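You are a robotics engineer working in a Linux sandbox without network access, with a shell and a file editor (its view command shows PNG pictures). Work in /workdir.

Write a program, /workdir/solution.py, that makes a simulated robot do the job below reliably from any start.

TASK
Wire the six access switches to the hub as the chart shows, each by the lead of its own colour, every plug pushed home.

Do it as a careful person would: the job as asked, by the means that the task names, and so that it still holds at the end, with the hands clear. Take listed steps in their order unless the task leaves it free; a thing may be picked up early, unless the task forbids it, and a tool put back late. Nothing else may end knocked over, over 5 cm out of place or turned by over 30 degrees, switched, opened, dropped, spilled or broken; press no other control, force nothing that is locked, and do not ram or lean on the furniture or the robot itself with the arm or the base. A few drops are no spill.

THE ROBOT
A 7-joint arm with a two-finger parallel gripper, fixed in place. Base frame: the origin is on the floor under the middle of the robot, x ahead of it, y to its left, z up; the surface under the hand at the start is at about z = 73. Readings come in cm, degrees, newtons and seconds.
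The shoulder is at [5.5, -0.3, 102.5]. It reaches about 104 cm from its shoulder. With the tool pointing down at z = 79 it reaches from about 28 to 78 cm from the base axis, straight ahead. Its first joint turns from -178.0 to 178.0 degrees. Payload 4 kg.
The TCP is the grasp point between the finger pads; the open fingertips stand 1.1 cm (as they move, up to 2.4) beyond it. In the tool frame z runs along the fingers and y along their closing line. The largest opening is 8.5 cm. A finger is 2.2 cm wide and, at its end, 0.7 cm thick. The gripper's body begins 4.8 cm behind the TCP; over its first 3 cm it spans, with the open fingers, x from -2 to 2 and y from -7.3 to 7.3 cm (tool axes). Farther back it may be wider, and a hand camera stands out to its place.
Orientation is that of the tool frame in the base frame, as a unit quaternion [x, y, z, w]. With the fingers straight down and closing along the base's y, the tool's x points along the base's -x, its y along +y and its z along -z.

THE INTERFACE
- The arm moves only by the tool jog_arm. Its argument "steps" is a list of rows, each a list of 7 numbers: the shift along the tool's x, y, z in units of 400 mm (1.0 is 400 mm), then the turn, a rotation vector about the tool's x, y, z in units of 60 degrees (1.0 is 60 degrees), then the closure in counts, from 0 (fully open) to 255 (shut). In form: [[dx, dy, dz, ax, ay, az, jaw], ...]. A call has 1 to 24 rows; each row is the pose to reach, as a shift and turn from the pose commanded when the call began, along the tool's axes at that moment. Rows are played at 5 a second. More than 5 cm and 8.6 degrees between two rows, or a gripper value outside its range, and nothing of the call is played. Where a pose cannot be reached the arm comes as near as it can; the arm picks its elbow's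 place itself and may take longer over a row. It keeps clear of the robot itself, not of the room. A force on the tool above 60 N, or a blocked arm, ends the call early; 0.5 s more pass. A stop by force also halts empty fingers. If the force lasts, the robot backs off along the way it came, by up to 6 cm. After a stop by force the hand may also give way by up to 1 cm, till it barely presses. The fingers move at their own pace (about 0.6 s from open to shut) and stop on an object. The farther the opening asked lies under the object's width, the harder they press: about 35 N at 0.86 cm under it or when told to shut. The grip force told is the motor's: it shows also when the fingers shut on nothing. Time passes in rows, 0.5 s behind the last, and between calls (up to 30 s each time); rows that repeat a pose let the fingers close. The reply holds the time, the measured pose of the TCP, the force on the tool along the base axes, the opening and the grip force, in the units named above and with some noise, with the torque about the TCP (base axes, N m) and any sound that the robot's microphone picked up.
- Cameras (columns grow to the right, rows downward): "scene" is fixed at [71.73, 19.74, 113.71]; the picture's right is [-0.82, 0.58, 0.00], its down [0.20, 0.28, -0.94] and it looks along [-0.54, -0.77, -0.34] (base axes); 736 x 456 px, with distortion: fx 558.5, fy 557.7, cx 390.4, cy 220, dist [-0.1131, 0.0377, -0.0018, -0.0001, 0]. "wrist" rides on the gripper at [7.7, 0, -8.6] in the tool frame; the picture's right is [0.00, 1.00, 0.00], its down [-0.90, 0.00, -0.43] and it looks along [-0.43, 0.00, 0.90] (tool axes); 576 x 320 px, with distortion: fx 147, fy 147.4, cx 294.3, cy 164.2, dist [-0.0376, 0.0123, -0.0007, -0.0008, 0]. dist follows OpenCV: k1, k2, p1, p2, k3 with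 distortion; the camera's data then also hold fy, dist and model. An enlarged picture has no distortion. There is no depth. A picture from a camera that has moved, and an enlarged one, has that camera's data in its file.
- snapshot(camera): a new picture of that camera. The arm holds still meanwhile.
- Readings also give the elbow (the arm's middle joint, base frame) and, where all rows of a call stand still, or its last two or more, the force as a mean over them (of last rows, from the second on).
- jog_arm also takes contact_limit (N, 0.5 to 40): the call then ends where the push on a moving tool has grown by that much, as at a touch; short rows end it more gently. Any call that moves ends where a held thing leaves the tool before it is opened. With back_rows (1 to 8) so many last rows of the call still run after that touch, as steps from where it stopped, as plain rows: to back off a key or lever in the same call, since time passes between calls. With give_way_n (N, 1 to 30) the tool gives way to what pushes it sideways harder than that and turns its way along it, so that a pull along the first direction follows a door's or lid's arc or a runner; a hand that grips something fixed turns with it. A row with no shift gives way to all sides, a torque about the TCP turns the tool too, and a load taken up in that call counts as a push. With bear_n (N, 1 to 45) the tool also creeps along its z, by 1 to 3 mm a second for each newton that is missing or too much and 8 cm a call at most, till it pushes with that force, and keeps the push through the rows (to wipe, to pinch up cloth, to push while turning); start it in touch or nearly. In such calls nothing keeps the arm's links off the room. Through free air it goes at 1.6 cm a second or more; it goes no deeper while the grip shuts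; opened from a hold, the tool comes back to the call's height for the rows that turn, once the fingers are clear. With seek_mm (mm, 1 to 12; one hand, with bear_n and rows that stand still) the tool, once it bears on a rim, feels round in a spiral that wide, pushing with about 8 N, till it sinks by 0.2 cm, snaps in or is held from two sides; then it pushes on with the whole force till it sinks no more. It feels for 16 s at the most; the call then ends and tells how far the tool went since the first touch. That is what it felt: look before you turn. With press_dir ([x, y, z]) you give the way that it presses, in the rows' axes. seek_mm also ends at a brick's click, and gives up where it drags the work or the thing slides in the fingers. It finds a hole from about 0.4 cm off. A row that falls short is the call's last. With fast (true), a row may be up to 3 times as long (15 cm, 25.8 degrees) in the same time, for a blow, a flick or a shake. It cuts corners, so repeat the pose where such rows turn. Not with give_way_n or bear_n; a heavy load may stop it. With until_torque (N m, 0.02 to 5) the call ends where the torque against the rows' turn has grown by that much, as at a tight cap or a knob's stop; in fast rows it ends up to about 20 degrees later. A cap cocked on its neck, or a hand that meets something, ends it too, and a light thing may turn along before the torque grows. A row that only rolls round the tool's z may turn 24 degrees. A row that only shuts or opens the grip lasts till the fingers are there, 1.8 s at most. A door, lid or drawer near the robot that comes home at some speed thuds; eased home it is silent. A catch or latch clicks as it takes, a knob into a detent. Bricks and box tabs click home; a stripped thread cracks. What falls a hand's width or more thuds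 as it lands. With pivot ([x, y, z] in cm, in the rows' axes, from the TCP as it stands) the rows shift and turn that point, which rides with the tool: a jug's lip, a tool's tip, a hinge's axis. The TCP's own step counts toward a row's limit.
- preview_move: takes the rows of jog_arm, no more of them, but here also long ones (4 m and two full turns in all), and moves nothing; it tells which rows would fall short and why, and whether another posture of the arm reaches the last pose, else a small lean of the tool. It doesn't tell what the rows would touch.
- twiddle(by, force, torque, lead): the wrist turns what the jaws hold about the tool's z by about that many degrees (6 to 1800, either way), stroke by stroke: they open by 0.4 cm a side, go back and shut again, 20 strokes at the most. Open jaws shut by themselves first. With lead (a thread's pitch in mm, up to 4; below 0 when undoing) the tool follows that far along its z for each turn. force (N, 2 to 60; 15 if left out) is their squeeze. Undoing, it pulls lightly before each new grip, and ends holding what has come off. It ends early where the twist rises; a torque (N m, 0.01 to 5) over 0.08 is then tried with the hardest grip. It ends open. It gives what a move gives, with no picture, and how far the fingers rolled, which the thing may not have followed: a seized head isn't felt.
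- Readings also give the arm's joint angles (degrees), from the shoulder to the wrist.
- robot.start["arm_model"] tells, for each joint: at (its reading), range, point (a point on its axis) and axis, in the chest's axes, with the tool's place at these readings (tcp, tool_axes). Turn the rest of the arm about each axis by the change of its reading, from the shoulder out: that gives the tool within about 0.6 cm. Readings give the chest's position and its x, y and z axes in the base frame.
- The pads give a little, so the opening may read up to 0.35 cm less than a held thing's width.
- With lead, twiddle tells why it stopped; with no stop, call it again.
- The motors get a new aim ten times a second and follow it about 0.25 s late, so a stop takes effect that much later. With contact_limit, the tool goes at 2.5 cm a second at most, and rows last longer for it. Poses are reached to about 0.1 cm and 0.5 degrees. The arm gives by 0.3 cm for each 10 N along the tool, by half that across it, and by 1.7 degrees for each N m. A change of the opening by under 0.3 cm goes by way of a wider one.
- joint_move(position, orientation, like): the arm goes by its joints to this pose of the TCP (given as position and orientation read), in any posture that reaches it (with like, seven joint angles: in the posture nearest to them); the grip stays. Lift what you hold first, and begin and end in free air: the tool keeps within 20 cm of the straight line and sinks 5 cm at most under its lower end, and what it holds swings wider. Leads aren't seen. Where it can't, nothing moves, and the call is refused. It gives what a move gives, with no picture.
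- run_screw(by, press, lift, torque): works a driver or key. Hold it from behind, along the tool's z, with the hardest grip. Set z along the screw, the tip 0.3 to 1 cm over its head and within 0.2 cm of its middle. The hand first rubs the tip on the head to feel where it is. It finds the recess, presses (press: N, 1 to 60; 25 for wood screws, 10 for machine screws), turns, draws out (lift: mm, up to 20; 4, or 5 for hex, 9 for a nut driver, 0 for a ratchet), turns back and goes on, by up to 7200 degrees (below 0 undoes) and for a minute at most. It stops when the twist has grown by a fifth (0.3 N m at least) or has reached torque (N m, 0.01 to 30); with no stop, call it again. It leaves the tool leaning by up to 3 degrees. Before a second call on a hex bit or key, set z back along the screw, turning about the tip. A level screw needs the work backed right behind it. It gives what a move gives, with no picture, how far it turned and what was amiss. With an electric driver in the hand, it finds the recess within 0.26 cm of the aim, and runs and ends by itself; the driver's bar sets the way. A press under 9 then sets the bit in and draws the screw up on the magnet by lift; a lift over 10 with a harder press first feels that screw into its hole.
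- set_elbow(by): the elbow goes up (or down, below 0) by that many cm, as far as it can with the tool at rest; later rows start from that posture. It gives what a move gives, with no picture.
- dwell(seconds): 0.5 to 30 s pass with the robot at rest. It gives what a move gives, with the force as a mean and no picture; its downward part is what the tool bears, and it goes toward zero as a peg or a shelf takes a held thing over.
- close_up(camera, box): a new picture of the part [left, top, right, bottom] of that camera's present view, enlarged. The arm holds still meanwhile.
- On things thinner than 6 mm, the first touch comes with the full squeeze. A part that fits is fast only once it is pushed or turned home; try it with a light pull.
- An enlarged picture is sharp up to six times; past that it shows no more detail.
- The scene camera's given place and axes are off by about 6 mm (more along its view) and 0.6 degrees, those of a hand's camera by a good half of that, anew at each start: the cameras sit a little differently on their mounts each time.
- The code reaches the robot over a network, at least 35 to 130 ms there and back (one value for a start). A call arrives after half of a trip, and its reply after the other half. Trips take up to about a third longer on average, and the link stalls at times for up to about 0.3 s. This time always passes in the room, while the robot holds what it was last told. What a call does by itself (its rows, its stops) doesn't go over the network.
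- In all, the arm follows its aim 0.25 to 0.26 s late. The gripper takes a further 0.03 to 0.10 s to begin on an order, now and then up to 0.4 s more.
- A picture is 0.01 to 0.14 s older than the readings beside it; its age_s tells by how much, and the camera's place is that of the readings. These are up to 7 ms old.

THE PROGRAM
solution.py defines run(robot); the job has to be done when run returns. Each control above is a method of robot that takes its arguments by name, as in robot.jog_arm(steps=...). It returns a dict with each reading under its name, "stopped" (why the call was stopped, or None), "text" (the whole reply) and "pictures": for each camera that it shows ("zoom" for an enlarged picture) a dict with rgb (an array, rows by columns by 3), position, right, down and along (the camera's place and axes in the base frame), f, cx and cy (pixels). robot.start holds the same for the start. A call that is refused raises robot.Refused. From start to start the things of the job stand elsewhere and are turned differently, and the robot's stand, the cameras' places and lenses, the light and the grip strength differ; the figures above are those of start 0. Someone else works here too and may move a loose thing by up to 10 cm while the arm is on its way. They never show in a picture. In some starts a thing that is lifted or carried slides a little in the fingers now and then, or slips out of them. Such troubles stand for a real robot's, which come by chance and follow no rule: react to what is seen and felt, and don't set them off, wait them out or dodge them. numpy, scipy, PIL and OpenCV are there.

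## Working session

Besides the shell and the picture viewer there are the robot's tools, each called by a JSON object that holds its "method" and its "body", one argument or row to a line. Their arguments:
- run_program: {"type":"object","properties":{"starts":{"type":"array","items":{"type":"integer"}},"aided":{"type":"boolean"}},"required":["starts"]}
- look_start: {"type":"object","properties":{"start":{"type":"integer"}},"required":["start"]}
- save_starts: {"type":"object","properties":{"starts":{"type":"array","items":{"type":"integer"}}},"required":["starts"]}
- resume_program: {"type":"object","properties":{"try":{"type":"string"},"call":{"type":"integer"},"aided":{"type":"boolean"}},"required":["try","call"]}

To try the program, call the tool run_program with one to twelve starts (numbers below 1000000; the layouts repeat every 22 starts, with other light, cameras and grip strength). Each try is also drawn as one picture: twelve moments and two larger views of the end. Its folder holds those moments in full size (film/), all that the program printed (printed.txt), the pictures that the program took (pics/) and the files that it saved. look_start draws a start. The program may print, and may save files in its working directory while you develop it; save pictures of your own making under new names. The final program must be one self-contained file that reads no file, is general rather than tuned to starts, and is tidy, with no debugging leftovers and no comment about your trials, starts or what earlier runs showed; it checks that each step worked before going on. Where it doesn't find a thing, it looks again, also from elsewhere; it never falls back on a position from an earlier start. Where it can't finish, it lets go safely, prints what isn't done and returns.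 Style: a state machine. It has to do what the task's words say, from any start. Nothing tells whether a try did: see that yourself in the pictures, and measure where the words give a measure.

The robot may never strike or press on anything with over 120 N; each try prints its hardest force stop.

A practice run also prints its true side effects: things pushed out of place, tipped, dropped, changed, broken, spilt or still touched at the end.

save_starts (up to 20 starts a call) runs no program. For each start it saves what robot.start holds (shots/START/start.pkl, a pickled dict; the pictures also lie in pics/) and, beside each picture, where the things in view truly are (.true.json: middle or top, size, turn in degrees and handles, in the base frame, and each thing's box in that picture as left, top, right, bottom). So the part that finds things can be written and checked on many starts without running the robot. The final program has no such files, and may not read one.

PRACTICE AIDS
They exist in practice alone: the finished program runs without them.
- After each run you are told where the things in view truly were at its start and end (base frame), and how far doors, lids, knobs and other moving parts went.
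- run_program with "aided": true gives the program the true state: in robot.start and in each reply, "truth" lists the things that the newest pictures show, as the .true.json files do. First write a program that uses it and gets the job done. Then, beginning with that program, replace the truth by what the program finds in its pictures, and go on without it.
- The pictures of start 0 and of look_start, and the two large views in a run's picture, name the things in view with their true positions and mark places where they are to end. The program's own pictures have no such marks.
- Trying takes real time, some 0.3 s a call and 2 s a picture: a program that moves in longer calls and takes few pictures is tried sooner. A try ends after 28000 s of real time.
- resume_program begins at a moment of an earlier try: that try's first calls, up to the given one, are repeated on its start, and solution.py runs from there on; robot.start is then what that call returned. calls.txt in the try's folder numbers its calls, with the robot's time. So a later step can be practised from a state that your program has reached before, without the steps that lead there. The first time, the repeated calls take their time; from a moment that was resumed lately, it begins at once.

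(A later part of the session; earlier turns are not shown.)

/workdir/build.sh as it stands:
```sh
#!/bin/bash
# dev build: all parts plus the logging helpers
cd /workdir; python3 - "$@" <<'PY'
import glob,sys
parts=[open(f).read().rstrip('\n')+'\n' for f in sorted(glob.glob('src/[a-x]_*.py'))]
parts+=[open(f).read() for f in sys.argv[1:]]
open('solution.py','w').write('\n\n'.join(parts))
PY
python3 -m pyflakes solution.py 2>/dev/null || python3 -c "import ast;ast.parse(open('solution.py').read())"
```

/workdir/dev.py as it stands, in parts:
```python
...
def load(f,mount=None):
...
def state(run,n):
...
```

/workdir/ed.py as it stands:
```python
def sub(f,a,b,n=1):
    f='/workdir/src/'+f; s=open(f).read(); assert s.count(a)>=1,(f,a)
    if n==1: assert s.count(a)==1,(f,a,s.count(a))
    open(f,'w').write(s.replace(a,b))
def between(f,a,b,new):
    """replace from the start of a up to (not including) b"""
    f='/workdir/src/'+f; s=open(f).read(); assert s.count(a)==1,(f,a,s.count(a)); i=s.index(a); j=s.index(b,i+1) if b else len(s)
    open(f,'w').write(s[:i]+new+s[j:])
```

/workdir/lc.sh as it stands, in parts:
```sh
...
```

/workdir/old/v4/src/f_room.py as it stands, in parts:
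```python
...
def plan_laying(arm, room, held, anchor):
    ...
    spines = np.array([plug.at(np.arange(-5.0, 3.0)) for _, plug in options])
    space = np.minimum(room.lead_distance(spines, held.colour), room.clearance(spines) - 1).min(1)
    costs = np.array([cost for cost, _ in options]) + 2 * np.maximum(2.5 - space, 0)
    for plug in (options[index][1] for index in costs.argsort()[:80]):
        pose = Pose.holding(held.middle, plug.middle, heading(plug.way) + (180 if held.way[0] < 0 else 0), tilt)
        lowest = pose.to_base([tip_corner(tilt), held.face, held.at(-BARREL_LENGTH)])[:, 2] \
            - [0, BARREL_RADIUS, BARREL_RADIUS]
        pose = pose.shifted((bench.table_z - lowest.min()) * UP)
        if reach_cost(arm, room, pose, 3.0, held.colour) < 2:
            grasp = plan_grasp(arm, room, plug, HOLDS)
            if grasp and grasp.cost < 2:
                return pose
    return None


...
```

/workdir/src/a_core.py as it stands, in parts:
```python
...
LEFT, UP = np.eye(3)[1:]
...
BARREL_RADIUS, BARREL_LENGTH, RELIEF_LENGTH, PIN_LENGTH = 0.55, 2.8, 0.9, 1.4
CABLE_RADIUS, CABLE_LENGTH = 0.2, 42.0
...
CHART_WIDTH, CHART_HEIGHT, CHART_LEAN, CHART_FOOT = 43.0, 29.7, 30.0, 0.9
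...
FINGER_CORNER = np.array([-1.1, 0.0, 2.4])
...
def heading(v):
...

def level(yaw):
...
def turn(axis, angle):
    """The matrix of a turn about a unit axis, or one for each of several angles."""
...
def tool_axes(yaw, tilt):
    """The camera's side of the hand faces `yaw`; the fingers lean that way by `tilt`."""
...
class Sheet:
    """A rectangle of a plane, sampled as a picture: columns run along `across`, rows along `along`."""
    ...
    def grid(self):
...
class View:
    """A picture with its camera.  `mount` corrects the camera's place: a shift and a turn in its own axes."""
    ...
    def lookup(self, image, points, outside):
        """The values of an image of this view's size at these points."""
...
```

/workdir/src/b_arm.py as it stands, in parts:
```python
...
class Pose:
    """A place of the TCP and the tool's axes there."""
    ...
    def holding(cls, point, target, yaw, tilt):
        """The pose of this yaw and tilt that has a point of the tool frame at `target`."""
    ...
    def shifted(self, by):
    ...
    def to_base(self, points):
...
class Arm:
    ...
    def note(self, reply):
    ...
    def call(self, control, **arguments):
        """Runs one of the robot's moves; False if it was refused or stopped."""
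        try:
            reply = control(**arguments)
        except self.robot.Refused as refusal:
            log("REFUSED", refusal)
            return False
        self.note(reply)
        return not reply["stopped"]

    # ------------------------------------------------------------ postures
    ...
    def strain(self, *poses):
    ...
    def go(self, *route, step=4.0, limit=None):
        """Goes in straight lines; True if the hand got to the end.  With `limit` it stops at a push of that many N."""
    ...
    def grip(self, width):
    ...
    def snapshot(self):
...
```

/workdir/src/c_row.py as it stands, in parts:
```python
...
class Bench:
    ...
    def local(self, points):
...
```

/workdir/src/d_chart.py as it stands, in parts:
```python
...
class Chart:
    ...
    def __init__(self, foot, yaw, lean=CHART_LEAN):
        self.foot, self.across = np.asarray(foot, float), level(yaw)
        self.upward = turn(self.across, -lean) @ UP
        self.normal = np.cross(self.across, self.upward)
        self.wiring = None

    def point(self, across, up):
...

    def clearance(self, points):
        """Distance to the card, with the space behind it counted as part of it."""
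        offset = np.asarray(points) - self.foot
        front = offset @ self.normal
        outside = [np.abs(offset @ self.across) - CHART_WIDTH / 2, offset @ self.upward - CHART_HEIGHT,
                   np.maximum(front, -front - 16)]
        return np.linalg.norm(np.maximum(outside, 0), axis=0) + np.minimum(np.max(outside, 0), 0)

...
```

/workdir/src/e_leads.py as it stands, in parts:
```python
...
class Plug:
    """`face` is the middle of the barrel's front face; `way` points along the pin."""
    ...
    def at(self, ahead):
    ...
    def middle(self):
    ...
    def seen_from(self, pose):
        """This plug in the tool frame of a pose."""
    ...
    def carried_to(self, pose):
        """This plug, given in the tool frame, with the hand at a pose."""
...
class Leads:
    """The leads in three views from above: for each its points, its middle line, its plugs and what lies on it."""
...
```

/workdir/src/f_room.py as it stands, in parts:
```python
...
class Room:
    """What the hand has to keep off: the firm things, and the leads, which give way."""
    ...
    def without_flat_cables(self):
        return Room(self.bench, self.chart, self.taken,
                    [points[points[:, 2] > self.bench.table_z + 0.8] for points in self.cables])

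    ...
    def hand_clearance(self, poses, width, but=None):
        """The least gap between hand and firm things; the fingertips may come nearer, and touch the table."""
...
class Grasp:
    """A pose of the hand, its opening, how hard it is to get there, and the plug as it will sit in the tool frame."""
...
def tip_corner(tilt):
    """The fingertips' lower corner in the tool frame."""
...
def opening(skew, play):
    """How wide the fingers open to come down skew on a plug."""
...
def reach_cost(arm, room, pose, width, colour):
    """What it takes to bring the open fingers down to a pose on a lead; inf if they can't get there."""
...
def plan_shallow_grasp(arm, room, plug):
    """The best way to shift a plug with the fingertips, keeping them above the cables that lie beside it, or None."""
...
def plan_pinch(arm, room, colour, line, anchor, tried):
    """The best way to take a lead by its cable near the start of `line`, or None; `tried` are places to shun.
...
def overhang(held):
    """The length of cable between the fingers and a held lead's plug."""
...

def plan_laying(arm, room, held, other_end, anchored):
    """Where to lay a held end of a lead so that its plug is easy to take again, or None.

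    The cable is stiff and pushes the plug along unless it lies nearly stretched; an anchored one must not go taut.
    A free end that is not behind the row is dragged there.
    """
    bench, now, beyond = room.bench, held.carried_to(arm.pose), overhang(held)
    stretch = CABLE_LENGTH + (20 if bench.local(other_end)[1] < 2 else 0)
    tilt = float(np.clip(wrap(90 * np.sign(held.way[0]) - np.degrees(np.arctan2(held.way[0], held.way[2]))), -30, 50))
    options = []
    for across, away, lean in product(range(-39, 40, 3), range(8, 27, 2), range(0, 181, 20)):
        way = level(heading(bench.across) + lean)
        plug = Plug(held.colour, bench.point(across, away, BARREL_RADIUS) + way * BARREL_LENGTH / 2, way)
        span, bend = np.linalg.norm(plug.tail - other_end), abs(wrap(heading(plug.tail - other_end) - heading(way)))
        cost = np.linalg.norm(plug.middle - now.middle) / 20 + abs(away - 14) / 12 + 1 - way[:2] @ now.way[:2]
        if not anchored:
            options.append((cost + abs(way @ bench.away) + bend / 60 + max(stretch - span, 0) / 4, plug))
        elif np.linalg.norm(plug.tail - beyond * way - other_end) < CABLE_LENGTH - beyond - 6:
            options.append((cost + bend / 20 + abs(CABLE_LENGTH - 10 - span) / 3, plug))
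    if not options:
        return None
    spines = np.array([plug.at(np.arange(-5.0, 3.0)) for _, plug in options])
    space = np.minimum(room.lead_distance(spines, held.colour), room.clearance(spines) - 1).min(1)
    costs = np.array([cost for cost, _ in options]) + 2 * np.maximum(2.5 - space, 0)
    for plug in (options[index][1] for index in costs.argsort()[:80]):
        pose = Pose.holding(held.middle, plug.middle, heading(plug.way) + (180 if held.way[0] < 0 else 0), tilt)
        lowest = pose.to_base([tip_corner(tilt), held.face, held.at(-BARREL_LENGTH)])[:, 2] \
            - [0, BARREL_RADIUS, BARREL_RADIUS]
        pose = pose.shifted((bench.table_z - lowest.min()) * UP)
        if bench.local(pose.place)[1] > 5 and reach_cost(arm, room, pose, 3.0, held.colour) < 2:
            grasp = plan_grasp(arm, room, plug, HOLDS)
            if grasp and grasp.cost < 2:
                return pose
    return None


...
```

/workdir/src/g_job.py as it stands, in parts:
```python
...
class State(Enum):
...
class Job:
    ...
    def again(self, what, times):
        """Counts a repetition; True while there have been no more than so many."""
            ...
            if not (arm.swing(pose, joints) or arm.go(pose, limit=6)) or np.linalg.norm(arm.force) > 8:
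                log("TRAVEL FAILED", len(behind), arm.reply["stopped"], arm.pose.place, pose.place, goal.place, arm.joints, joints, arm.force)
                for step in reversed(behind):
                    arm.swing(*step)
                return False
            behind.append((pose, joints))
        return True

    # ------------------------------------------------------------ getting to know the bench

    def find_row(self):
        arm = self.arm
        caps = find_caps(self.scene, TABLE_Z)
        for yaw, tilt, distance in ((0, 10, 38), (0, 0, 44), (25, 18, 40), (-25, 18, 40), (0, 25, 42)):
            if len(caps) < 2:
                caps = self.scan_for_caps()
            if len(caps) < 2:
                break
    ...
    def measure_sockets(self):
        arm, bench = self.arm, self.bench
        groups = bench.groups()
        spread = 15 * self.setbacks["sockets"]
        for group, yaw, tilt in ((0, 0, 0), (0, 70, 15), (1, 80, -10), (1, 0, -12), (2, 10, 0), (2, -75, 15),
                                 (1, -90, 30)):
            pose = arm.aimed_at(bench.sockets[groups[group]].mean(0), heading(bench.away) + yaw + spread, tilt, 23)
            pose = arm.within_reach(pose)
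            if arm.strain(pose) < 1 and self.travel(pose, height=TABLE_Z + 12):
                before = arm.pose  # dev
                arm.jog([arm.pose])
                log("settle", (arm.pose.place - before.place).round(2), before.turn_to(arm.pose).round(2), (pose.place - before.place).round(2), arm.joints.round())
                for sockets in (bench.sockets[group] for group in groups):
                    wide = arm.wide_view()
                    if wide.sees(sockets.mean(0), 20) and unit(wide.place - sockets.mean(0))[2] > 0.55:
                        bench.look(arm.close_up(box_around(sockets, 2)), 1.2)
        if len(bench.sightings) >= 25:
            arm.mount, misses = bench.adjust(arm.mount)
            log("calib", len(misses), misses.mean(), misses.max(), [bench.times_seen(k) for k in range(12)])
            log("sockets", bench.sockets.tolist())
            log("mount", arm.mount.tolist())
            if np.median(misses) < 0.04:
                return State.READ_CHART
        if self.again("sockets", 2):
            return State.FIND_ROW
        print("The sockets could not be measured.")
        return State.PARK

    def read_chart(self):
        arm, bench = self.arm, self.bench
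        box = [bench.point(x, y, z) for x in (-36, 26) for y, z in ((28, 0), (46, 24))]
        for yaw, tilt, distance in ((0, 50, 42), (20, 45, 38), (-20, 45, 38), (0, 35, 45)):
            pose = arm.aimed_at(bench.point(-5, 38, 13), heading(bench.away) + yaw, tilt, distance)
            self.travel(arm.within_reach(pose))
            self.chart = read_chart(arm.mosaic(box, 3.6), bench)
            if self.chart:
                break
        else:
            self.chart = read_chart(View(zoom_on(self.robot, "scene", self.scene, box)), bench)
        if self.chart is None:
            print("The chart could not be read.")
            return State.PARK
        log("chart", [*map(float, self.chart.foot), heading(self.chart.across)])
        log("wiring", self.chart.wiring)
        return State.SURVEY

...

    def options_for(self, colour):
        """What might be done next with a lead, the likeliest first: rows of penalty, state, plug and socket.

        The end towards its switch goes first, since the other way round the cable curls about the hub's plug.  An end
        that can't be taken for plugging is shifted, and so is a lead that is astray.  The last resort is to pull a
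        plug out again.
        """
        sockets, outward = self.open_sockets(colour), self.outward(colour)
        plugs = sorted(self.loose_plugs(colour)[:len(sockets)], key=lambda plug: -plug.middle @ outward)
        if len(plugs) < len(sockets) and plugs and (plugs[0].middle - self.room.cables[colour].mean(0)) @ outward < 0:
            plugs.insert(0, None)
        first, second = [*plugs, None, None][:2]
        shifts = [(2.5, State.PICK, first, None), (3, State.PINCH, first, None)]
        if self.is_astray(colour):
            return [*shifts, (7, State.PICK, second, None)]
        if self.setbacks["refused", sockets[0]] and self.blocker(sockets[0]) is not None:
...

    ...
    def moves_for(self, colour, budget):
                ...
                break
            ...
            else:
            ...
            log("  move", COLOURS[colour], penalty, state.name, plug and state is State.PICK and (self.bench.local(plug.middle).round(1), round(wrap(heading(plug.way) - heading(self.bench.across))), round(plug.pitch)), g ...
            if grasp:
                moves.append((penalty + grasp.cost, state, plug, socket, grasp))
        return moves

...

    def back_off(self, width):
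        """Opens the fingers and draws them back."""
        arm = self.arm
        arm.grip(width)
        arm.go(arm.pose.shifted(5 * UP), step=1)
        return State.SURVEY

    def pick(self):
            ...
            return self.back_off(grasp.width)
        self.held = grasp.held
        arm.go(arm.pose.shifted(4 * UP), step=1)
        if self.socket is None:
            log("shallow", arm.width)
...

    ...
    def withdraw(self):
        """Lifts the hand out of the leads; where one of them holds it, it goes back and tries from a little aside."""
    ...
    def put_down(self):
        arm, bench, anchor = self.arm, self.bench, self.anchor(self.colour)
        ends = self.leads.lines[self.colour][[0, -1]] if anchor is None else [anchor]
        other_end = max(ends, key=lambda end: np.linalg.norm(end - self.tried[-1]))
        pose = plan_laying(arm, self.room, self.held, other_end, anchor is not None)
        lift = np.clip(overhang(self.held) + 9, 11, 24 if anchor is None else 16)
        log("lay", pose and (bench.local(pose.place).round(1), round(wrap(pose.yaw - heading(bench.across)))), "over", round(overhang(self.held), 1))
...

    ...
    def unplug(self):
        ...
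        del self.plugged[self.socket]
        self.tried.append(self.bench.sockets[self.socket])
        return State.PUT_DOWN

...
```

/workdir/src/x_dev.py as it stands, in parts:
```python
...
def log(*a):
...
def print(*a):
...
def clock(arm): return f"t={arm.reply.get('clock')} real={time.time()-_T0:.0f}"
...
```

View /workdir/v/a.png

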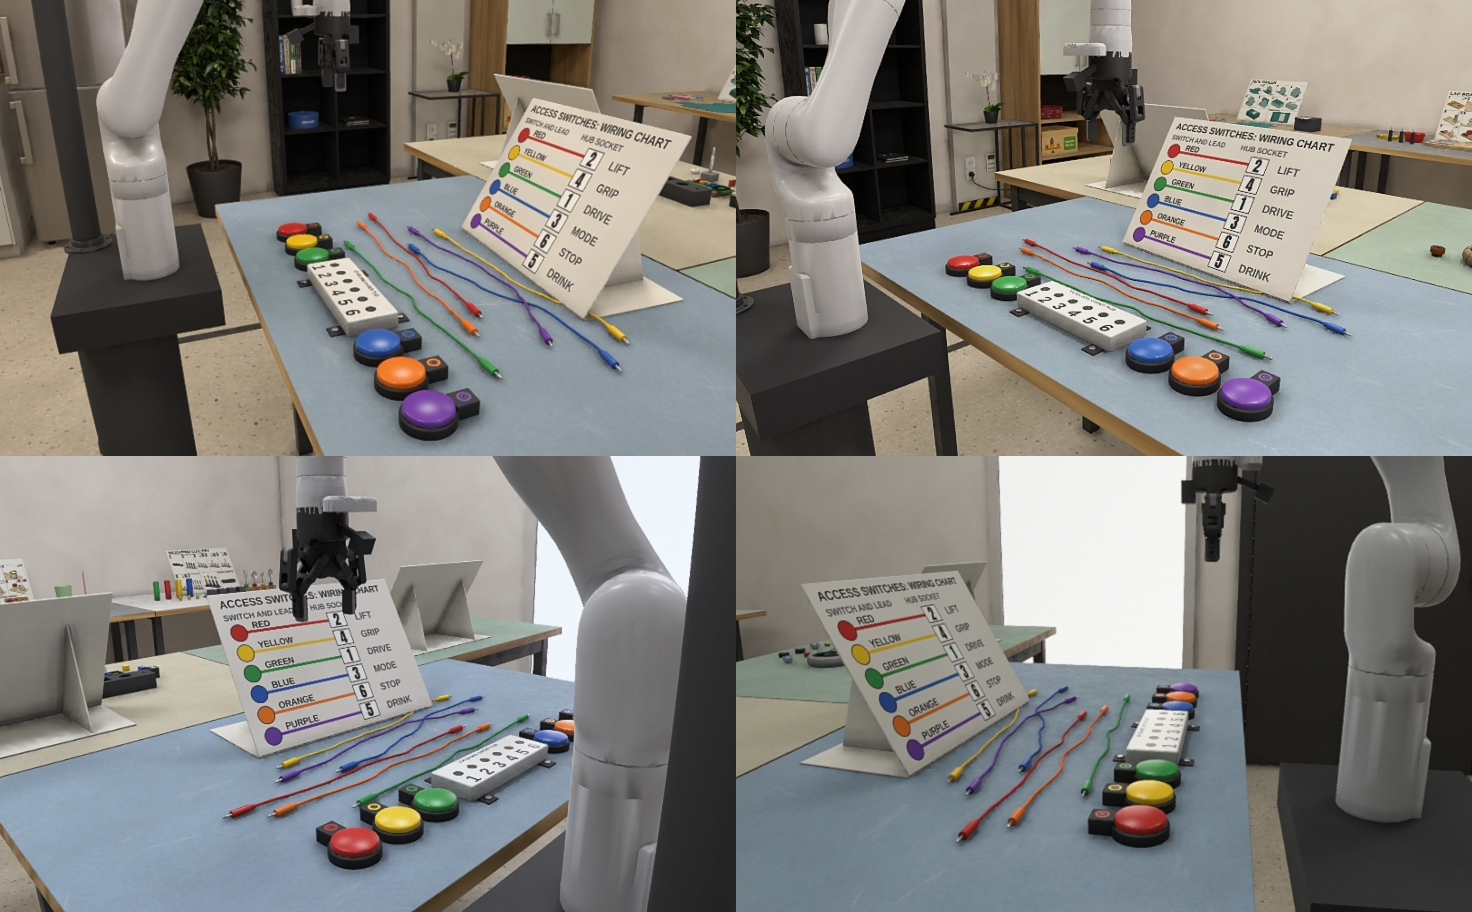

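```bash
cd /workdir && python3 - <<'E'
from ed import *
# chart
sub('d_chart.py','''        self.normal = np.cross(self.across, self.upward)
''','''        self.normal, self.forward = np.cross(self.across, self.upward), np.cross(self.across, UP)
''')
sub('d_chart.py','''    def clearance(self, points):''','''    def is_behind(self, point):
        """Whether a point lies behind the line of the card's lower edge, under which a cable can slip."""
        return (point - self.foot) @ self.forward < 0.3

    def has_moved(self, before, now):
        """Whether two pictures of a fixed camera show the card's colours in other places; some may be hidden."""
        face = Sheet(self.foot, self.across, self.upward, np.array([-0.5, 0.5]) * CHART_WIDTH, (0, CHART_HEIGHT), 0.3)
        before, now = (view.lookup(view.labels, face.grid(), -1) for view in (before, now))
        log("chart match", np.sum((before == now) & (now >= 0)), np.sum(before >= 0), np.sum(now >= 0))
        return np.sum((before == now) & (now >= 0)) < 0.4 * min(np.sum(before >= 0), np.sum(now >= 0)) - 30

    def clearance(self, points):''')
sub('g_job.py','''        box = [bench.point(x, y, z) for x in (-36, 26)''','''        self.scene = self.scene_view()
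        box = [bench.point(x, y, z) for x in (-36, 26)''')
sub('g_job.py','''    # ------------------------------------------------------------ getting to know the bench
''','''    def scene_view(self):
        return View(self.robot.snapshot(camera="scene")["pictures"]["scene"])

    # ------------------------------------------------------------ getting to know the bench
''')
sub('g_job.py','''        arm, bench = self.arm, self.bench
        stations = [Pose.holding(''','''        arm, bench = self.arm, self.bench
        if self.chart.has_moved(self.scene, self.scene_view()) and self.again("chart", 3):
            return State.READ_CHART
        stations = [Pose.holding(''')
# trapped lead
sub('g_job.py','''        shifts = [(2.5, State.PICK, first, None), (3, State.PINCH, first, None)]
        if self.is_astray''','''        if second and self.chart.is_behind(second.middle):
            return [(2.5, State.PICK, second, None), (3, State.PINCH, second, None), (8, State.PICK, second, sockets[1])]
        if first and self.chart.is_behind(first.middle):
            second = None
        shifts = [(2.5, State.PICK, first, None), (3, State.PINCH, first, None)]
        if self.is_astray''')
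sub('g_job.py','''        The end towards its switch goes first, since the other way round the cable curls about the hub's plug.  An end
        that can't be taken for plugging is shifted, and so is a lead that is astray.  The last resort is to pull a
        plug out again.
''','''        The end towards its switch goes first, since the other way round the cable curls about the hub's plug.  An end
        that can't be taken for plugging is shifted; so is one that is astray, or that would be dragged into the chart.
        The last resort is to pull a plug out again.
''')
sub('g_job.py','''    def back_off(self, width):
        """Opens the fingers and draws them back."""
        arm = self.arm
        arm.grip(width)
        arm.go(arm.pose.shifted(5 * UP), step=1)
        return State.SURVEY
''','''    def lift(self, grasp):
        """Lifts what the fingers have taken; a lead that may run under the chart's edge is drawn out first."""
        arm, self.grasp, self.held = self.arm, grasp, grasp.held
        if self.chart.is_behind(arm.pose.to_base(FINGER_CORNER) - self.chart.forward):
            arm.go(arm.pose.shifted(1.5 * UP), arm.pose.shifted(1.5 * UP + 8 * self.chart.forward), step=0.5)
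        arm.go(arm.pose.shifted(4 * UP), step=1)

    def back_off(self, width):
        """Opens the fingers and draws them back."""
        arm = self.arm
        arm.grip(width)
        arm.go(arm.pose.shifted(4 * UP), step=1)
        self.withdraw()
        return State.SURVEY
''')
sub('g_job.py','''        self.held = grasp.held
        arm.go(arm.pose.shifted(4 * UP), step=1)
''','''        self.lift(grasp)
''',0)
# laying
sub('g_job.py','''        ends = self.leads.lines[self.colour][[0, -1]] if anchor is None else [anchor]
        other_end = max(ends, key=lambda end: np.linalg.norm(end - self.tried[-1]))
        pose = plan_laying(arm, self.room, self.held, other_end, anchor is not None)
''','''        pose = self.plan_put_down(self.colour, self.grasp.pose, self.held)
''')
sub('g_job.py','''    def options_for(self, colour):''','''    def plan_put_down(self, colour, taken_at, held):
        """Where to lay an end of a lead that was taken with the hand at this pose, or None."""
        anchor = self.anchor(colour)
        ends = self.leads.lines[colour][[0, -1]] if anchor is None else [anchor]
        other_end = max(ends, key=lambda end: np.linalg.norm(end - taken_at.place))
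        return plan_laying(self.arm, self.room, held, held.carried_to(taken_at), other_end, anchor is not None)

    def options_for(self, colour):''')
sub('g_job.py','''            if grasp:
                moves.append''','''            if grasp and (socket is not None or self.plan_put_down(colour, grasp.pose, grasp.held)):
                moves.append''')
sub('g_job.py','''        self.tried.append(self.bench.sockets[self.socket])
''','')
sub('f_room.py','''def plan_laying(arm, room, held, other_end, anchored):
    """Where to lay a held end of a lead so that its plug is easy to take again, or None.
''','''def plan_laying(arm, room, held, now, other_end, anchored):
    """Where to lay a held end of a lead, whose plug lies as `now`, so that it is easy to take again, or None.
''')
sub('f_room.py','bench, now, beyond = room.bench, held.carried_to(arm.pose), overhang(held)','bench, beyond = room.bench, overhang(held)')
sub('f_room.py','''        span, bend = np.linalg.norm(plug.tail''','''        fingers = plug.tail - beyond * way
        if bench.local(fingers)[1] < 6:
            continue
        span, bend = np.linalg.norm(plug.tail''')
sub('f_room.py','np.linalg.norm(plug.tail - beyond * way - other_end)','np.linalg.norm(fingers - other_end)')
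sub('f_room.py','''        if bench.local(pose.place)[1] > 5 and reach_cost(''','''        if reach_cost(''')
sub('f_room.py','self.bench.table_z + 0.8] for points','self.bench.table_z + 1.2] for points')
sub('b_arm.py','''        self.note(reply)
        return not''','''        self.note(reply)
        if reply["stopped"] and "contact_limit" not in arguments: log("STOPPED", clock(self), {k: v for k, v in arguments.items() if k != "steps"}, reply["stopped"], self.pose.place, self.force)  # dev
        return not''')
E
sed -i 's/t=time.time(); an=j.anchor(j.colour); oe=.*/t=time.time(); p=j.plan_put_down(j.colour,j.grasp.pose,j.grasp.held); print("virtual",p and b.local(j.grasp.held.carried_to(p).face),"lay",round(time.time()-t,1),p and (b.local(p.place),wrap(p.yaw-heading(b.across))))/' t12.py
./build.sh; python3 t12.py 022_start106:14 022_start106:1; grep -m3 "^TRAVEL" runs/022_start106/log.txt | cut -c1-400; grep -n "lay None" -B3 runs/022_start136/log.txt | grep -E "survey|lay None" | head; ./lc.sh 022_start136 200
```

```text
== 022_start106:14 leads 1.1 {'red': ['orange', 'green'], 'blue': ['red']}
astray [] [20, 6, 27, 6, 9, 7]
  rank yellow 22.1 set()
  move yellow 2.5 PICK (array([25.6, 30. ,  0.5]), -7, 0) None
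  move yellow 3 PINCH False None
  move yellow 8 PICK (array([25.6, 30. ,  0.5]), -7, 0) None
0.8
== 022_start106:1 leads 1.7 {'blue': ['purple']}
astray [] [39, 35, 26, 38, 37, 38]
  rank orange 19.9 set()
  move orange 0.0 PICK (array([15.6, 12.2,  0.5]), -1, 0) (2.5, 0.07, -2.3)
  rank red 20.4 set()
  rank purple 21.4 set()
  rank green 22.0 set()
  rank yellow 22.1 set()
  rank blue 24.2 {5}
chosen PICK orange [13.7 12.2  2.4] to 7 cost 0.07 tilt 50
0.1
route 0.03 3 [  15.   58.   50.  110.   35.   15. -112.]
berth 0.08 30
     [14. 12. 15.] [  18.   53.   53.  110.   35.   17. -112.] -92 52
     [16. 11. 16.] [  8.  49.  43. 102.  33.  32. -82.] -83 49
     [17. 10. 17.] [ -3.  46.  32.  93.  32.  46. -50.] -62 45
     [19.  9. 17.] [-13.  47.  21.  83.  33.  60. -15.] -22 44
     [21.  8. 16.] [-22.  52.  11.  73.  37.  73.  21.] 17 45
     [23.  7. 15.] [-32.  56.   1.  62.  36.  83.  50.] 29 41
     [23.  7.  9.] [-33.  61.  -0.  62.  36.  80.  50.] 30 40
TRAVEL FAILED 4 None [ 41.7  -18.55  87.59] [ 41.853 -19.039  87.756] [ 39.31  -16.872  82.713] [ 9.2 45.7 13.2 96.7 32.8 72.6 52.8] [ 9.014 46.28  14.333 95.214 31.504 72.826 53.188] [-4.8  7.9 -4.3]
TRAVEL FAILED 8 None [43.78 -2.92 88.48] [43.967 -2.349 88.612] [43.343 -1.941 78.767] [-30.8  22.2  -7.9 120.8 -35.   40.5  94.5] [-30.299  21.946  -8.49  120.734 -34.966  40.467  93.859] [-4.7 -9.3 -7. ]
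TRAVEL FAILED 3 stopped in row 1: the force on the tool changed by as much as was asked; the commanded pose now lies on the row's line, as far along as the tool got [44.87 -6.62 92.06] [44.192 -6.035 90.257] [44.192 -6.035 90.257] [-6.9 39.6  1.4 80.2  2.  88.6  5.6] [-6.153 44.881 -0.    77.185  3.526 92.774  5.214] [-1.  -0.9  4.2]
124:lay None over 15.0
157:lay None over 23.4
178:lay None over 24.9
244:lay None over 22.0
261:lay None over 24.9
278:lay None over 25.0
calib 56 0.00 0.02 [6, 6, 6, 6, 6, 5, 3, 4, 3, 4, 4, 3] | 
1: PICK blue [31.5 12.8 2.4] to 10 cost 0.07 tilt 50 | BL 50 tilt 40 | push -0.08 snap | rel gap -0.05 | 
2: PICK blue [-8.6 17.2 2.5] to 2 cost 3.04 tilt 44 | BL 30 tilt 40 | push -0.05 snap | rel gap -0.07 | 
3: PICK purple [13.5 22.5 2.4] to 11 cost 0.08 tilt 50 | BL 60 tilt 40 | push -0.08 snap | rel gap -0.03 | 
4: PINCH purple [11.5 5.1 3.8] to None cost 3.11 tilt 25 | PRINT purple lead: something is in the fingers' way | 
5: PINCH purple [12.7 4.5 4.4] to None cost 3.42 tilt 25 | pinched 0.27 | lay None over 15.0 | 
6: inspect 45 35 {} | inspect 0 10 {} | inspect 75 35 {} | inspect -30 10 {} | seat 10 0.0 | PRINT blue lead: a plug has come out | rel gap None | 
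7: PINCH blue [ 0.9 -11.8 4.1] to None cost 0.16 tilt 25 | pinched 0.28 | lay None over 23.4 | 
8: PINCH blue [ 0.5 -10.1 5.2] to None cost 0.85 tilt 25 | pinched 0.25 | lay None over 24.9 | 
9: PINCH purple [5.7 6.1 3.6] to None cost 1.41 tilt 25 | pinched 0.29 | lay (([12.7, 16.5, 2.8]), 160) over 7.0 | 
10: PICK purple [ 3.5 20.7 2.4] to 4 cost 0.13 tilt 50 | BL 40 tilt 40 | push -0.04 snap | rel gap 0.06 | 
11: PINCH blue [ 0.7 -12.8 3.2] to None cost 3.19 tilt 25 | pinched 0.23 | lay None over 22.0 | 
12: PINCH blue [ 0.2 -10.9 4.5] to None cost 3.45 tilt 25 | pinched 0.23 | lay None over 24.9 | 
13: PINCH blue [ 0.2 -10.2 5.1] to None cost 3.59 tilt 25 | pinched 0.24 | lay None over 25.0 | 
14: UNPLUG blue [-2. 1.5 6.3] to 2 cost 0.07 tilt 27 | seat 2 1.07 | unplugged 1.07 [-0.2 0.6 -0.5] | lay (([-37. , 26. , 2.8]), -180) over -2.1 | 
15: PINCH blue [-27.9 6. 2.8] to None cost 1.37 tilt 25 | pinched 0.3 | lay (([-1.4, 16. , 2.8]), 0) over 10.1 | 
16: PICK blue [-4.7 18.2 2.4] to 10 cost 0.07 tilt 50 | PRINT blue lead: the plug is not where it was seen | 
17: PICK yellow [-17.8 27.7 2.4] to 8 cost 1.41 tilt 50 | BL -40 tilt 35 | push -0.04 snap | rel gap -0.05 | 
18: PICK yellow [ 6.3 18.8 2.2] to 3 cost 0.74 tilt 57 | BL 20 tilt 34 | push -0.08 snap | rel gap 0.02 | 
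19: PICK blue [-4. 18.9 2.4] to 10 cost 0.07 tilt 50 | BL 50 tilt 39 | push 0.54 | push -0.05 snap | rel gap 0.08 | 
20: UNPLUG blue [15. 3.7 5.8] to 10 cost 0.45 tilt 27 | seat 10 1.07 | unplugged 1.07 [ 1.1 0.4 -0.7] | lay (([-37.1, 13.9, 3.1]), -180) over -2.1 | 
21: PINCH green [-16.2 7. 2.6] to None cost 0.52 tilt 25 | pinched 0.27 | lay (([-28.1, 8. , 2.8]), -180) over 1.6 | 
22: PICK green [-32.4 8.5 2.4] to 9 cost 0.07 tilt 50 | BL -60 tilt 40 | push 0.28 | push -0.08 snap | rel gap -0.05 | 
23: PICK green [6.7 8.8 2.2] to 0 cost 0.14 tilt 57 | BL 20 tilt 33 | push -0.04 snap | rel gap 0.04 | 
24: PICK blue [-22.9 8.2 2.4] to 10 cost 0.6 tilt 50 | BL 50 tilt 37 | push -0.03 snap | rel gap -0.03 | 
25: PICK blue [-0.8 5.4 2.8] to None cost 3.4 tilt 0 | PRINT blue lead: the fingers did not shut on the plug alone | 
26: PINCH blue [1.6 8.9 2.6] to None cost 0.22 tilt 25 | pinched 0.29 | lay (([2.3, 8. , 2.8]), -180) over 17.0 | 
27: PICK blue [-0.6 7.7 2.4] to 2 cost 0.92 tilt 50 | BL 30 tilt 40 | push -0.02 snap | rel gap -0.07 | 
28: PICK red [-21.2 12.4 2.4] to 6 cost 0.07 tilt 50 | BL -40 tilt 41 | push 0.21 | push -0.15 snap | rel gap -0.05 | 
29: PINCH red [-3.5 9.6 2.5] to None cost 1.13 tilt 45 | pinched 0.23 | lay (([-8.4, 17.5, 2.6]), 40) over 3.1 | 
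30: PICK red [-3.1 22. 2.2] to 1 cost 0.14 tilt 57 | BL 0 tilt 32 | push 0.01 snap | rel gap 2.77e-17 | 
31: PICK orange [13.8 11.3 2.4] to 7 cost 0.07 tilt 50 | BL 60 tilt 40 | push 0.1 | push -0.31 snap | rel gap 2.77e-17 | 
32: PICK orange [-10.7 12.7 2.4] to 5 cost 0.66 tilt 50 | BL 20 tilt 39 | push -0.03 snap | rel gap None | 
33: inspect 0 25 {8: -0.02, 9: -0.02, 6: -0.02} | inspect 0 25 {0: -0.02, 1: -0.02, 2: 0.0, 3: -0.02, 4: 0.06, 5: 0.02} | inspect 45 35 {10: -0.08, 11: -0.04, 7: -0.06} | home [0, 1, 2, 3, 4, 5, 6, 7,
```

```bash
cd /workdir && cat > t34.py <<'E'
from dev import *
run,n='022_start106',14
arm,b,ch,vs,home=state(run,n); L=Leads(vs,b,ch); room=Room(b,ch,set(home),L.points)
plug=max(L.plugs[2],key=lambda p:b.local(p.middle)[0]); print(plug, np.linalg.norm((plug.middle-arm.shoulder)[:2]), 'beside',(plug.middle-ch.foot)@ch.across-CHART_WIDTH/2,(plug.middle-ch.foot)@ch.forward, 'bearing',heading(plug.middle-arm.shoulder),'way',heading(plug.way))
for yaw in range(-90,91,30):
  for flip in (0,180):
    row=[]
    for tilt in (-45,-30,-15,0,15,30,45,60):
        pose=Pose.holding(tip_corner(tilt),np.r_[plug.middle[:2],b.table_z],heading(plug.way)+yaw+flip,tilt)
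        d=[pose.shifted(h*UP) for h in (0,1.5,4,8)]
        row.append('%5.2f/%5.1f'%(arm.strain(d[0],d[-1]),room.hand_clearance(d,2.3)))
    print(yaw,flip,*row)
print(b.local(L.lines[2]).round(1).tolist())
E
python3 t34.py
```

```text
Plug(colour=2, face=array([ 64.804, -48.985,  73.662]), way=array([-0.117, -0.993,  0.013]), score=np.float64(0.9999999999999999)) 75.779170144775 beside 4.82886996696303 -2.020717591653804 bearing -38.90843076888864 way -96.70861745583584
-90 0  0.00/  0.8  0.00/  0.4  0.65/ -0.1  1.58/ -0.6  1.58/ -1.3  1.58/ -2.1  1.82/ -2.0  2.29/ -1.9
-90 180  1.82/ -2.0  1.58/ -2.1  1.58/ -1.3  1.58/ -0.6  0.65/ -0.1  0.00/  0.4  0.00/  0.8  0.00/  0.6
-60 0  0.43/  0.8  0.67/  0.8  1.34/  0.7  1.58/  0.1  1.58/ -1.4  1.58/ -5.4  1.58/ -9.0  1.58/ -9.6
-60 180  1.58/ -9.0  1.58/ -6.7  1.58/ -3.3  1.58/ -1.3  1.34/  0.0  0.67/  0.8  0.43/  0.8  0.44/  0.6
-30 0  1.58/  0.8  1.58/  0.8  1.58/  0.7  1.58/  0.3  1.58/ -2.1  1.58/ -4.4  1.58/ -6.5  1.58/-11.7
-30 180  1.58/-10.0  1.58/ -6.9  1.58/ -4.5  1.58/ -2.4  1.58/ -0.2  1.58/  0.8  1.58/  0.8  1.58/  0.6
0 0  1.58/  0.8  1.58/  0.8  1.58/  0.7  1.58/  0.6  1.14/ -0.2  0.53/ -1.6  0.25/ -3.4  0.22/ -4.9
0 180  0.25/ -3.7  0.53/ -1.7  1.14/ -0.2  1.58/  0.7  1.58/  0.7  1.58/  0.8  1.58/  0.8  1.64/  0.6
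30 0  1.89/  0.8  1.58/  0.8  1.58/  0.7  1.58/  0.5  0.61/ -1.1  0.00/ -2.5  0.00/ -2.6  0.00/ -2.9
30 180  0.00/ -2.6  0.00/ -2.5  0.61/ -1.1  1.58/  0.5  1.58/  0.7  1.58/  0.8  1.89/  0.8  2.37/  0.6
60 0  2.08/  0.8  1.58/  0.3  1.58/ -0.8  1.58/ -1.6  0.48/ -1.3  0.00/ -1.0  0.00/ -0.9  0.00/ -0.7
60 180  0.00/ -0.9  0.00/ -1.0  0.48/ -1.3  1.58/ -1.6  1.58/ -0.8  1.58/  0.3  2.08/  0.8  2.64/  0.6
90 0  1.82/ -2.0  1.58/ -2.1  1.58/ -1.3  1.58/ -0.6  0.65/ -0.1  0.00/  0.4  0.00/  0.8  0.00/  0.6
90 180  0.00/  0.8  0.00/  0.4  0.65/ -0.1  1.58/ -0.6  1.58/ -1.3  1.58/ -2.1  1.82/ -2.0  2.29/ -1.9
[[-20.5, 25.5, 0.8], [-19.3, 25.5, 0.8], [-17.6, 25.9, 0.7], [-16.3, 26.0, 0.7], [-15.1, 26.1, 0.7], [-13.2, 26.2, 0.6], [-11.5, 26.2, 0.5], [-10.3, 26.3, 0.5], [-9.1, 26.4, 0.5], [-7.8, 26.6, 0.5], [-6.8, 26.6, 0.5], [-5.5, 26.7, 0.6], [-4.3, 26.7, 0.6], [-3.1, 26.7, 0.5], [-1.8, 26.9, 0.5], [-0.8, 26.9, 0.5], [0.5, 26.8, 0.5], [1.7, 26.8, 0.5], [2.7, 26.8, 0.5], [4.2, 26.8, 0.5], [5.9, 26.9, 0.5], [7.0, 27.1, 0.5], [8.0, 27.3, 0.5], [9.0, 27.5, 0.5], [10.8, 28.1, 0.5], [12.5, 28.5, 0.5], [13.8, 28.9, 0.4]]
```

```bash
cd /workdir && cat > t34.py <<'E'
from dev import *
run,n='022_start106',14
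arm,b,ch,vs,home=state(run,n); L=Leads(vs,b,ch); room=Room(b,ch,set(home),L.points)
plug=max(L.plugs[2],key=lambda p:b.local(p.middle)[0])
for roll in (0,-8,8,-15,15):
  print('roll',roll)
  for yaw in (-55,-45,-36,-24,-12,0,12,24):
    row=[]
    for tilt in (-15,0,15,25,35,45,55):
        axes=tool_axes(heading(plug.way)+yaw+180,tilt); axes=turn(level(heading(plug.way)+yaw),roll)@axes
        pose=Pose(np.r_[plug.middle[:2],b.table_z]-axes@tip_corner(tilt),axes)
        d=[pose.shifted(h*UP) for h in (0,1.5,4,8)]
        row.append('%5.2f/%5.1f'%(arm.strain(d[0],d[-1]),room.hand_clearance(d,opening(yaw,0.9))))
    print('%4d'%yaw,*row)
for s in (18,40,62,84,106,128,150,172):
    f=f'/workdir/shots/{s}/start.pkl'
    if os.path.exists(f):
        st=pickle.load(open(f,'rb')); d=json.load(open(f'/workdir/shots/{s}/pics/000_scene.true.json'))
        print(s,st['chest position'],[t['centre'] for t in (d if isinstance(d,list) else d.get('things')) if t['name']=='yellow plug'])
E
python3 t34.py
```

```text
roll 0
 -55  1.58/ -3.1  1.58/ -1.9  1.58/ -0.3  1.03/  0.5  0.79/  0.7  0.68/  0.8  0.71/  0.7
 -45  1.58/ -4.4  1.58/ -3.0  1.58/ -0.7  1.58/  0.8  1.58/  0.8  1.58/  0.8  1.58/  0.7
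 -36  1.58/ -5.2  1.58/ -3.0  1.58/ -0.5  1.58/  0.8  1.58/  0.8  1.58/  0.8  1.58/  0.7
 -24  1.58/ -3.7  1.58/ -1.7  1.58/  0.2  1.58/  0.8  1.58/  0.8  1.58/  0.8  1.58/  0.7
 -12  1.58/ -2.0  1.58/ -0.4  1.58/  0.7  1.58/  0.8  1.58/  0.8  1.58/  0.8  1.58/  0.7
   0  1.14/ -0.2  1.58/  0.7  1.58/  0.7  1.58/  0.8  1.58/  0.8  1.58/  0.8  1.58/  0.7
  12  0.85/  0.1  1.58/  0.7  1.58/  0.7  1.58/  0.8  1.58/  0.8  1.58/  0.8  1.84/  0.7
  24  0.67/ -0.7  1.58/  0.7  1.58/  0.7  1.58/  0.8  1.58/  0.8  1.80/  0.8  2.11/  0.7
roll -8
 -55  1.58/ -3.7  1.58/ -0.4  1.58/  0.7  1.58/  0.8  1.58/  0.8  1.58/  0.8  1.37/  0.7
 -45  1.58/ -3.4  1.58/ -1.7  1.58/  0.2  1.58/  0.8  1.58/  0.8  1.58/  0.8  1.58/  0.7
 -36  1.58/ -4.6  1.58/ -2.8  1.58/ -0.5  1.58/  0.8  1.58/  0.8  1.58/  0.8  1.58/  0.7
 -24  1.58/ -4.8  1.58/ -3.1  1.58/ -1.0  1.58/  0.8  1.58/  0.8  1.58/  0.8  1.58/  0.7
 -12  1.58/ -3.8  1.58/ -2.2  1.58/ -0.6  1.58/  0.8  1.58/  0.8  1.58/  0.8  1.58/  0.7
   0  1.58/ -2.3  1.58/ -1.4  1.58/  0.3  1.58/  0.8  1.58/  0.8  1.58/  0.8  1.69/  0.7
  12  1.58/ -0.6  1.58/ -0.3  1.58/  0.3  1.58/  0.8  1.58/  0.8  1.74/  0.8  1.98/  0.7
  24  1.23/ -1.2  1.58/  0.4  1.58/  0.4  1.58/  0.8  1.62/  0.8  1.93/  0.8  2.22/  0.7
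roll 8
 -55  1.58/ -4.1  1.06/ -3.3  0.58/ -0.8  0.41/  0.2  0.30/  0.6  0.29/  0.7  0.37/  0.7
 -45  1.58/ -5.4  1.00/ -2.8  0.74/ -0.1  0.67/  0.8  0.67/  0.8  0.78/  0.8  1.06/  0.7
 -36  1.23/ -4.3  0.98/ -1.9  0.95/  0.6  1.04/  0.8  1.30/  0.8  1.58/  0.8  1.58/  0.7
 -24  0.84/ -2.7  0.99/ -0.5  1.58/  0.7  1.58/  0.8  1.58/  0.8  1.58/  0.8  1.58/  0.7
 -12  0.62/ -0.9  1.04/  0.7  1.58/  0.7  1.58/  0.8  1.58/  0.8  1.58/  0.8  1.58/  0.7
   0  0.47/  0.7  1.16/  0.7  1.58/  0.7  1.58/  0.8  1.58/  0.8  1.58/  0.8  1.58/  0.7
  12  0.39/  0.3  1.45/  0.7  1.58/  0.7  1.58/  0.8  1.58/  0.8  1.58/  0.8  1.72/  0.7
  24  0.35/ -0.0  1.58/  0.7  1.58/  0.7  1.58/  0.8  1.58/  0.8  1.68/  0.8  2.01/  0.7
roll -15
 -55  1.58/ -2.1  1.58/  0.6  1.58/  0.7  1.58/  0.8  1.58/  0.7  1.58/  0.5  1.58/  0.2
 -45  1.58/ -3.6  1.58/ -0.7  1.58/  0.7  1.58/  0.8  1.58/  0.8  1.58/  0.7  1.58/  0.4
 -36  1.58/ -3.9  1.58/ -1.9  1.58/  0.5  1.58/  0.8  1.58/  0.8  1.58/  0.7  1.58/  0.5
 -24  1.58/ -5.4  1.58/ -3.3  1.58/ -0.8  1.58/  0.8  1.58/  0.8  1.58/  0.7  1.58/  0.6
 -12  1.58/ -5.5  1.58/ -3.2  1.58/ -1.8  1.58/  0.5  1.58/  0.8  1.58/  0.7  1.58/  0.6
   0  1.58/ -4.2  1.58/ -3.6  1.58/ -1.3  1.58/ -0.1  1.58/  0.8  1.68/  0.7  1.83/  0.6
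  12  1.58/ -2.4  1.58/ -2.4  1.58/ -1.2  1.58/ -0.1  1.66/  0.8  1.89/  0.7  2.11/  0.6
  24  1.58/ -1.8  1.58/ -1.0  1.58/ -2.0  1.58/  0.2  1.76/  0.8  2.05/  0.7  2.32/  0.6
roll 15
 -55  1.08/ -5.1  0.48/ -3.2  0.18/ -0.2  0.06/ -0.1  0.00/  0.4  0.02/  0.5  0.14/  0.2
 -45  0.73/ -4.9  0.42/ -2.1  0.27/  0.6  0.24/  0.8  0.28/  0.8  0.40/  0.7  0.66/  0.4
 -36  0.52/ -3.7  0.39/ -1.0  0.39/  0.7  0.46/  0.8  0.61/  0.8  0.92/  0.7  1.58/  0.5
 -24  0.33/ -1.9  0.40/  0.5  0.62/  0.7  0.90/  0.8  1.58/  0.8  1.58/  0.7  1.58/  0.6
 -12  0.20/  0.0  0.46/  0.7  0.97/  0.7  1.58/  0.8  1.58/  0.8  1.58/  0.7  1.58/  0.6
   0  0.12/  0.7  0.56/  0.7  1.58/  0.7  1.58/  0.8  1.58/  0.8  1.58/  0.7  1.58/  0.6
  12  0.10/  0.7  0.73/  0.7  1.58/  0.7  1.58/  0.8  1.58/  0.8  1.58/  0.7  1.62/  0.6
  24  0.13/  0.6  0.99/  0.7  1.58/  0.7  1.58/  0.8  1.58/  0.8  1.58/  0.7  1.93/  0.6
18 [-0.0, 0.0, 102.48] [[60.6, -1.7, 73.5], [65.0, -47.8, 73.6]]
106 [-0.02, -0.0, 102.49] [[60.6, -1.7, 73.5], [65.0, -47.8, 73.6]]
128 [0.01, 0.01, 102.47] [[60.6, -1.7, 73.5], [65.0, -47.8, 73.6]]
150 [-0.01, 0.0, 102.48] [[60.6, -1.7, 73.5], [65.0, -47.8, 73.6]]
172 [-0.02, -0.0, 102.48] [[60.6, -1.7, 73.5], [65.0, -47.8, 73.6]]
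```

```bash
cd /workdir && python3 - <<'E'
from ed import *
between('f_room.py','def plan_shallow_grasp(','def plan_pinch(','''def plan_shallow_grasp(arm, room, plug):
    """The best way to shift a plug with the fingertips, or None.

    They keep above the cables that lie beside it, unless the hand has to lean towards the shoulder to reach it.
    """
    table_z, above, best = room.bench.table_z, room.without_flat_cables(), None
    for lean, skew, behind, play, flip in product((0, 13), (0, 15, -15, 30, -30, 45, -45), (1.4, 0.7, 2.1), (1.2, 0.6),
                                                  (0, 180)):
        cost = lean / 10 + abs(skew) / 20 + abs(behind - 1.4) + 0.6 * (1.2 - play) + flip / 360
        if best and cost > best.cost - 0.1:
            continue
        middle = plug.at(-behind)
        tips = np.r_[middle[:2], max(middle[2] - BARREL_RADIUS, table_z + 2 * CABLE_RADIUS)]
        axes = turn(level(heading(middle - arm.shoulder) - 90), lean) @ tool_axes(heading(plug.way) + skew + flip, 0)
        pose, width = Pose(tips - axes @ tip_corner(0), axes), opening(skew, play)
        cost += reach_cost(arm, room if lean else above, pose, width, plug.colour)
        if cost < (best.cost if best else np.inf):
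            way = level(heading(plug.way) + skew)
            best = Grasp(pose, width, cost, Plug(plug.colour, middle + behind * way, way).seen_from(pose))
    return best


''')
E
./build.sh; python3 t12.py 022_start106:14; grep -n "def look_closely" -A26 src/g_job.py
```

```text
== 022_start106:14 leads 1.0 {'red': ['orange', 'green'], 'blue': ['red']}
astray [] [20, 6, 27, 6, 9, 7]
  rank yellow 22.1 set()
  move yellow 2.5 PICK (array([25.6, 30. ,  0.5]), -7, 0) (2.3, 1.87, -2.3)
  move yellow 3 PINCH False None
chosen PICK yellow [25.2 29.6  2.7] to None cost 1.87 tilt 13
0.5
route 0.03 4 [-39.  64.  -0.  40.   0.  64. -58.]
virtual [28.4   13.984  0.55 ] lay 0.3 (array([26.712, 13.971,  2.785]), 0.0)
359:    def look_closely(self, plug, grasp):
360-        """Two close views of a plug, from either side of it and above the leads; None if the hand can't get there."""
361-        arm, room = self.arm, self.room
362-        for height in (8, 11, 14, 18, 22):
363-            back = max((height + 13) * np.tan(np.radians(grasp.pose.tilt - 29)) - 4, 4)
364-            over = grasp.pose.shifted(height * UP - back * level(grasp.pose.yaw))
365-            poses = [over.shifted(aside * level(over.yaw + 90)) for aside in (-7, -3.5, 0, 3.5, 7)]
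366-            poses = [pose for pose in poses if arm.strain(pose, grasp.pose) < 1
367-                     and room.hand_clearance([pose], grasp.width) > 0.8]
368-            if room.brush([*poses, grasp.pose.shifted(height * UP)], grasp.width) < 0.1:
369-                break
370-        poses = sorted(poses[:1] + poses[-1:], key=lambda pose: np.linalg.norm(pose.place - arm.pose.place))
371-        views = []
372-        for pose in poses or [grasp.pose.shifted(height * UP)]:
373-            if not (arm.go(pose) if views else self.travel(pose, *poses, grasp.pose)):
374-                return None
375-            views.append(arm.close_up(box_around([plug.face, plug.tail], 2.3)))
376-        log("look", height, len(poses), arm.joints.round())
377-        return views
378-
379-    def take(self, grasp):
380-        """Brings the open fingers down on a lead and shuts them; False if something is in their way."""
381-        arm = self.arm
382-        self.checked.clear()
383-        if abs(arm.width - grasp.width) > 0.15:
384-            arm.grip(grasp.width)
385-        arm.go(grasp.pose.shifted((arm.pose.place[2] - grasp.pose.place[2]) * UP), grasp.pose.shifted(3 * UP), step=2.5)
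```

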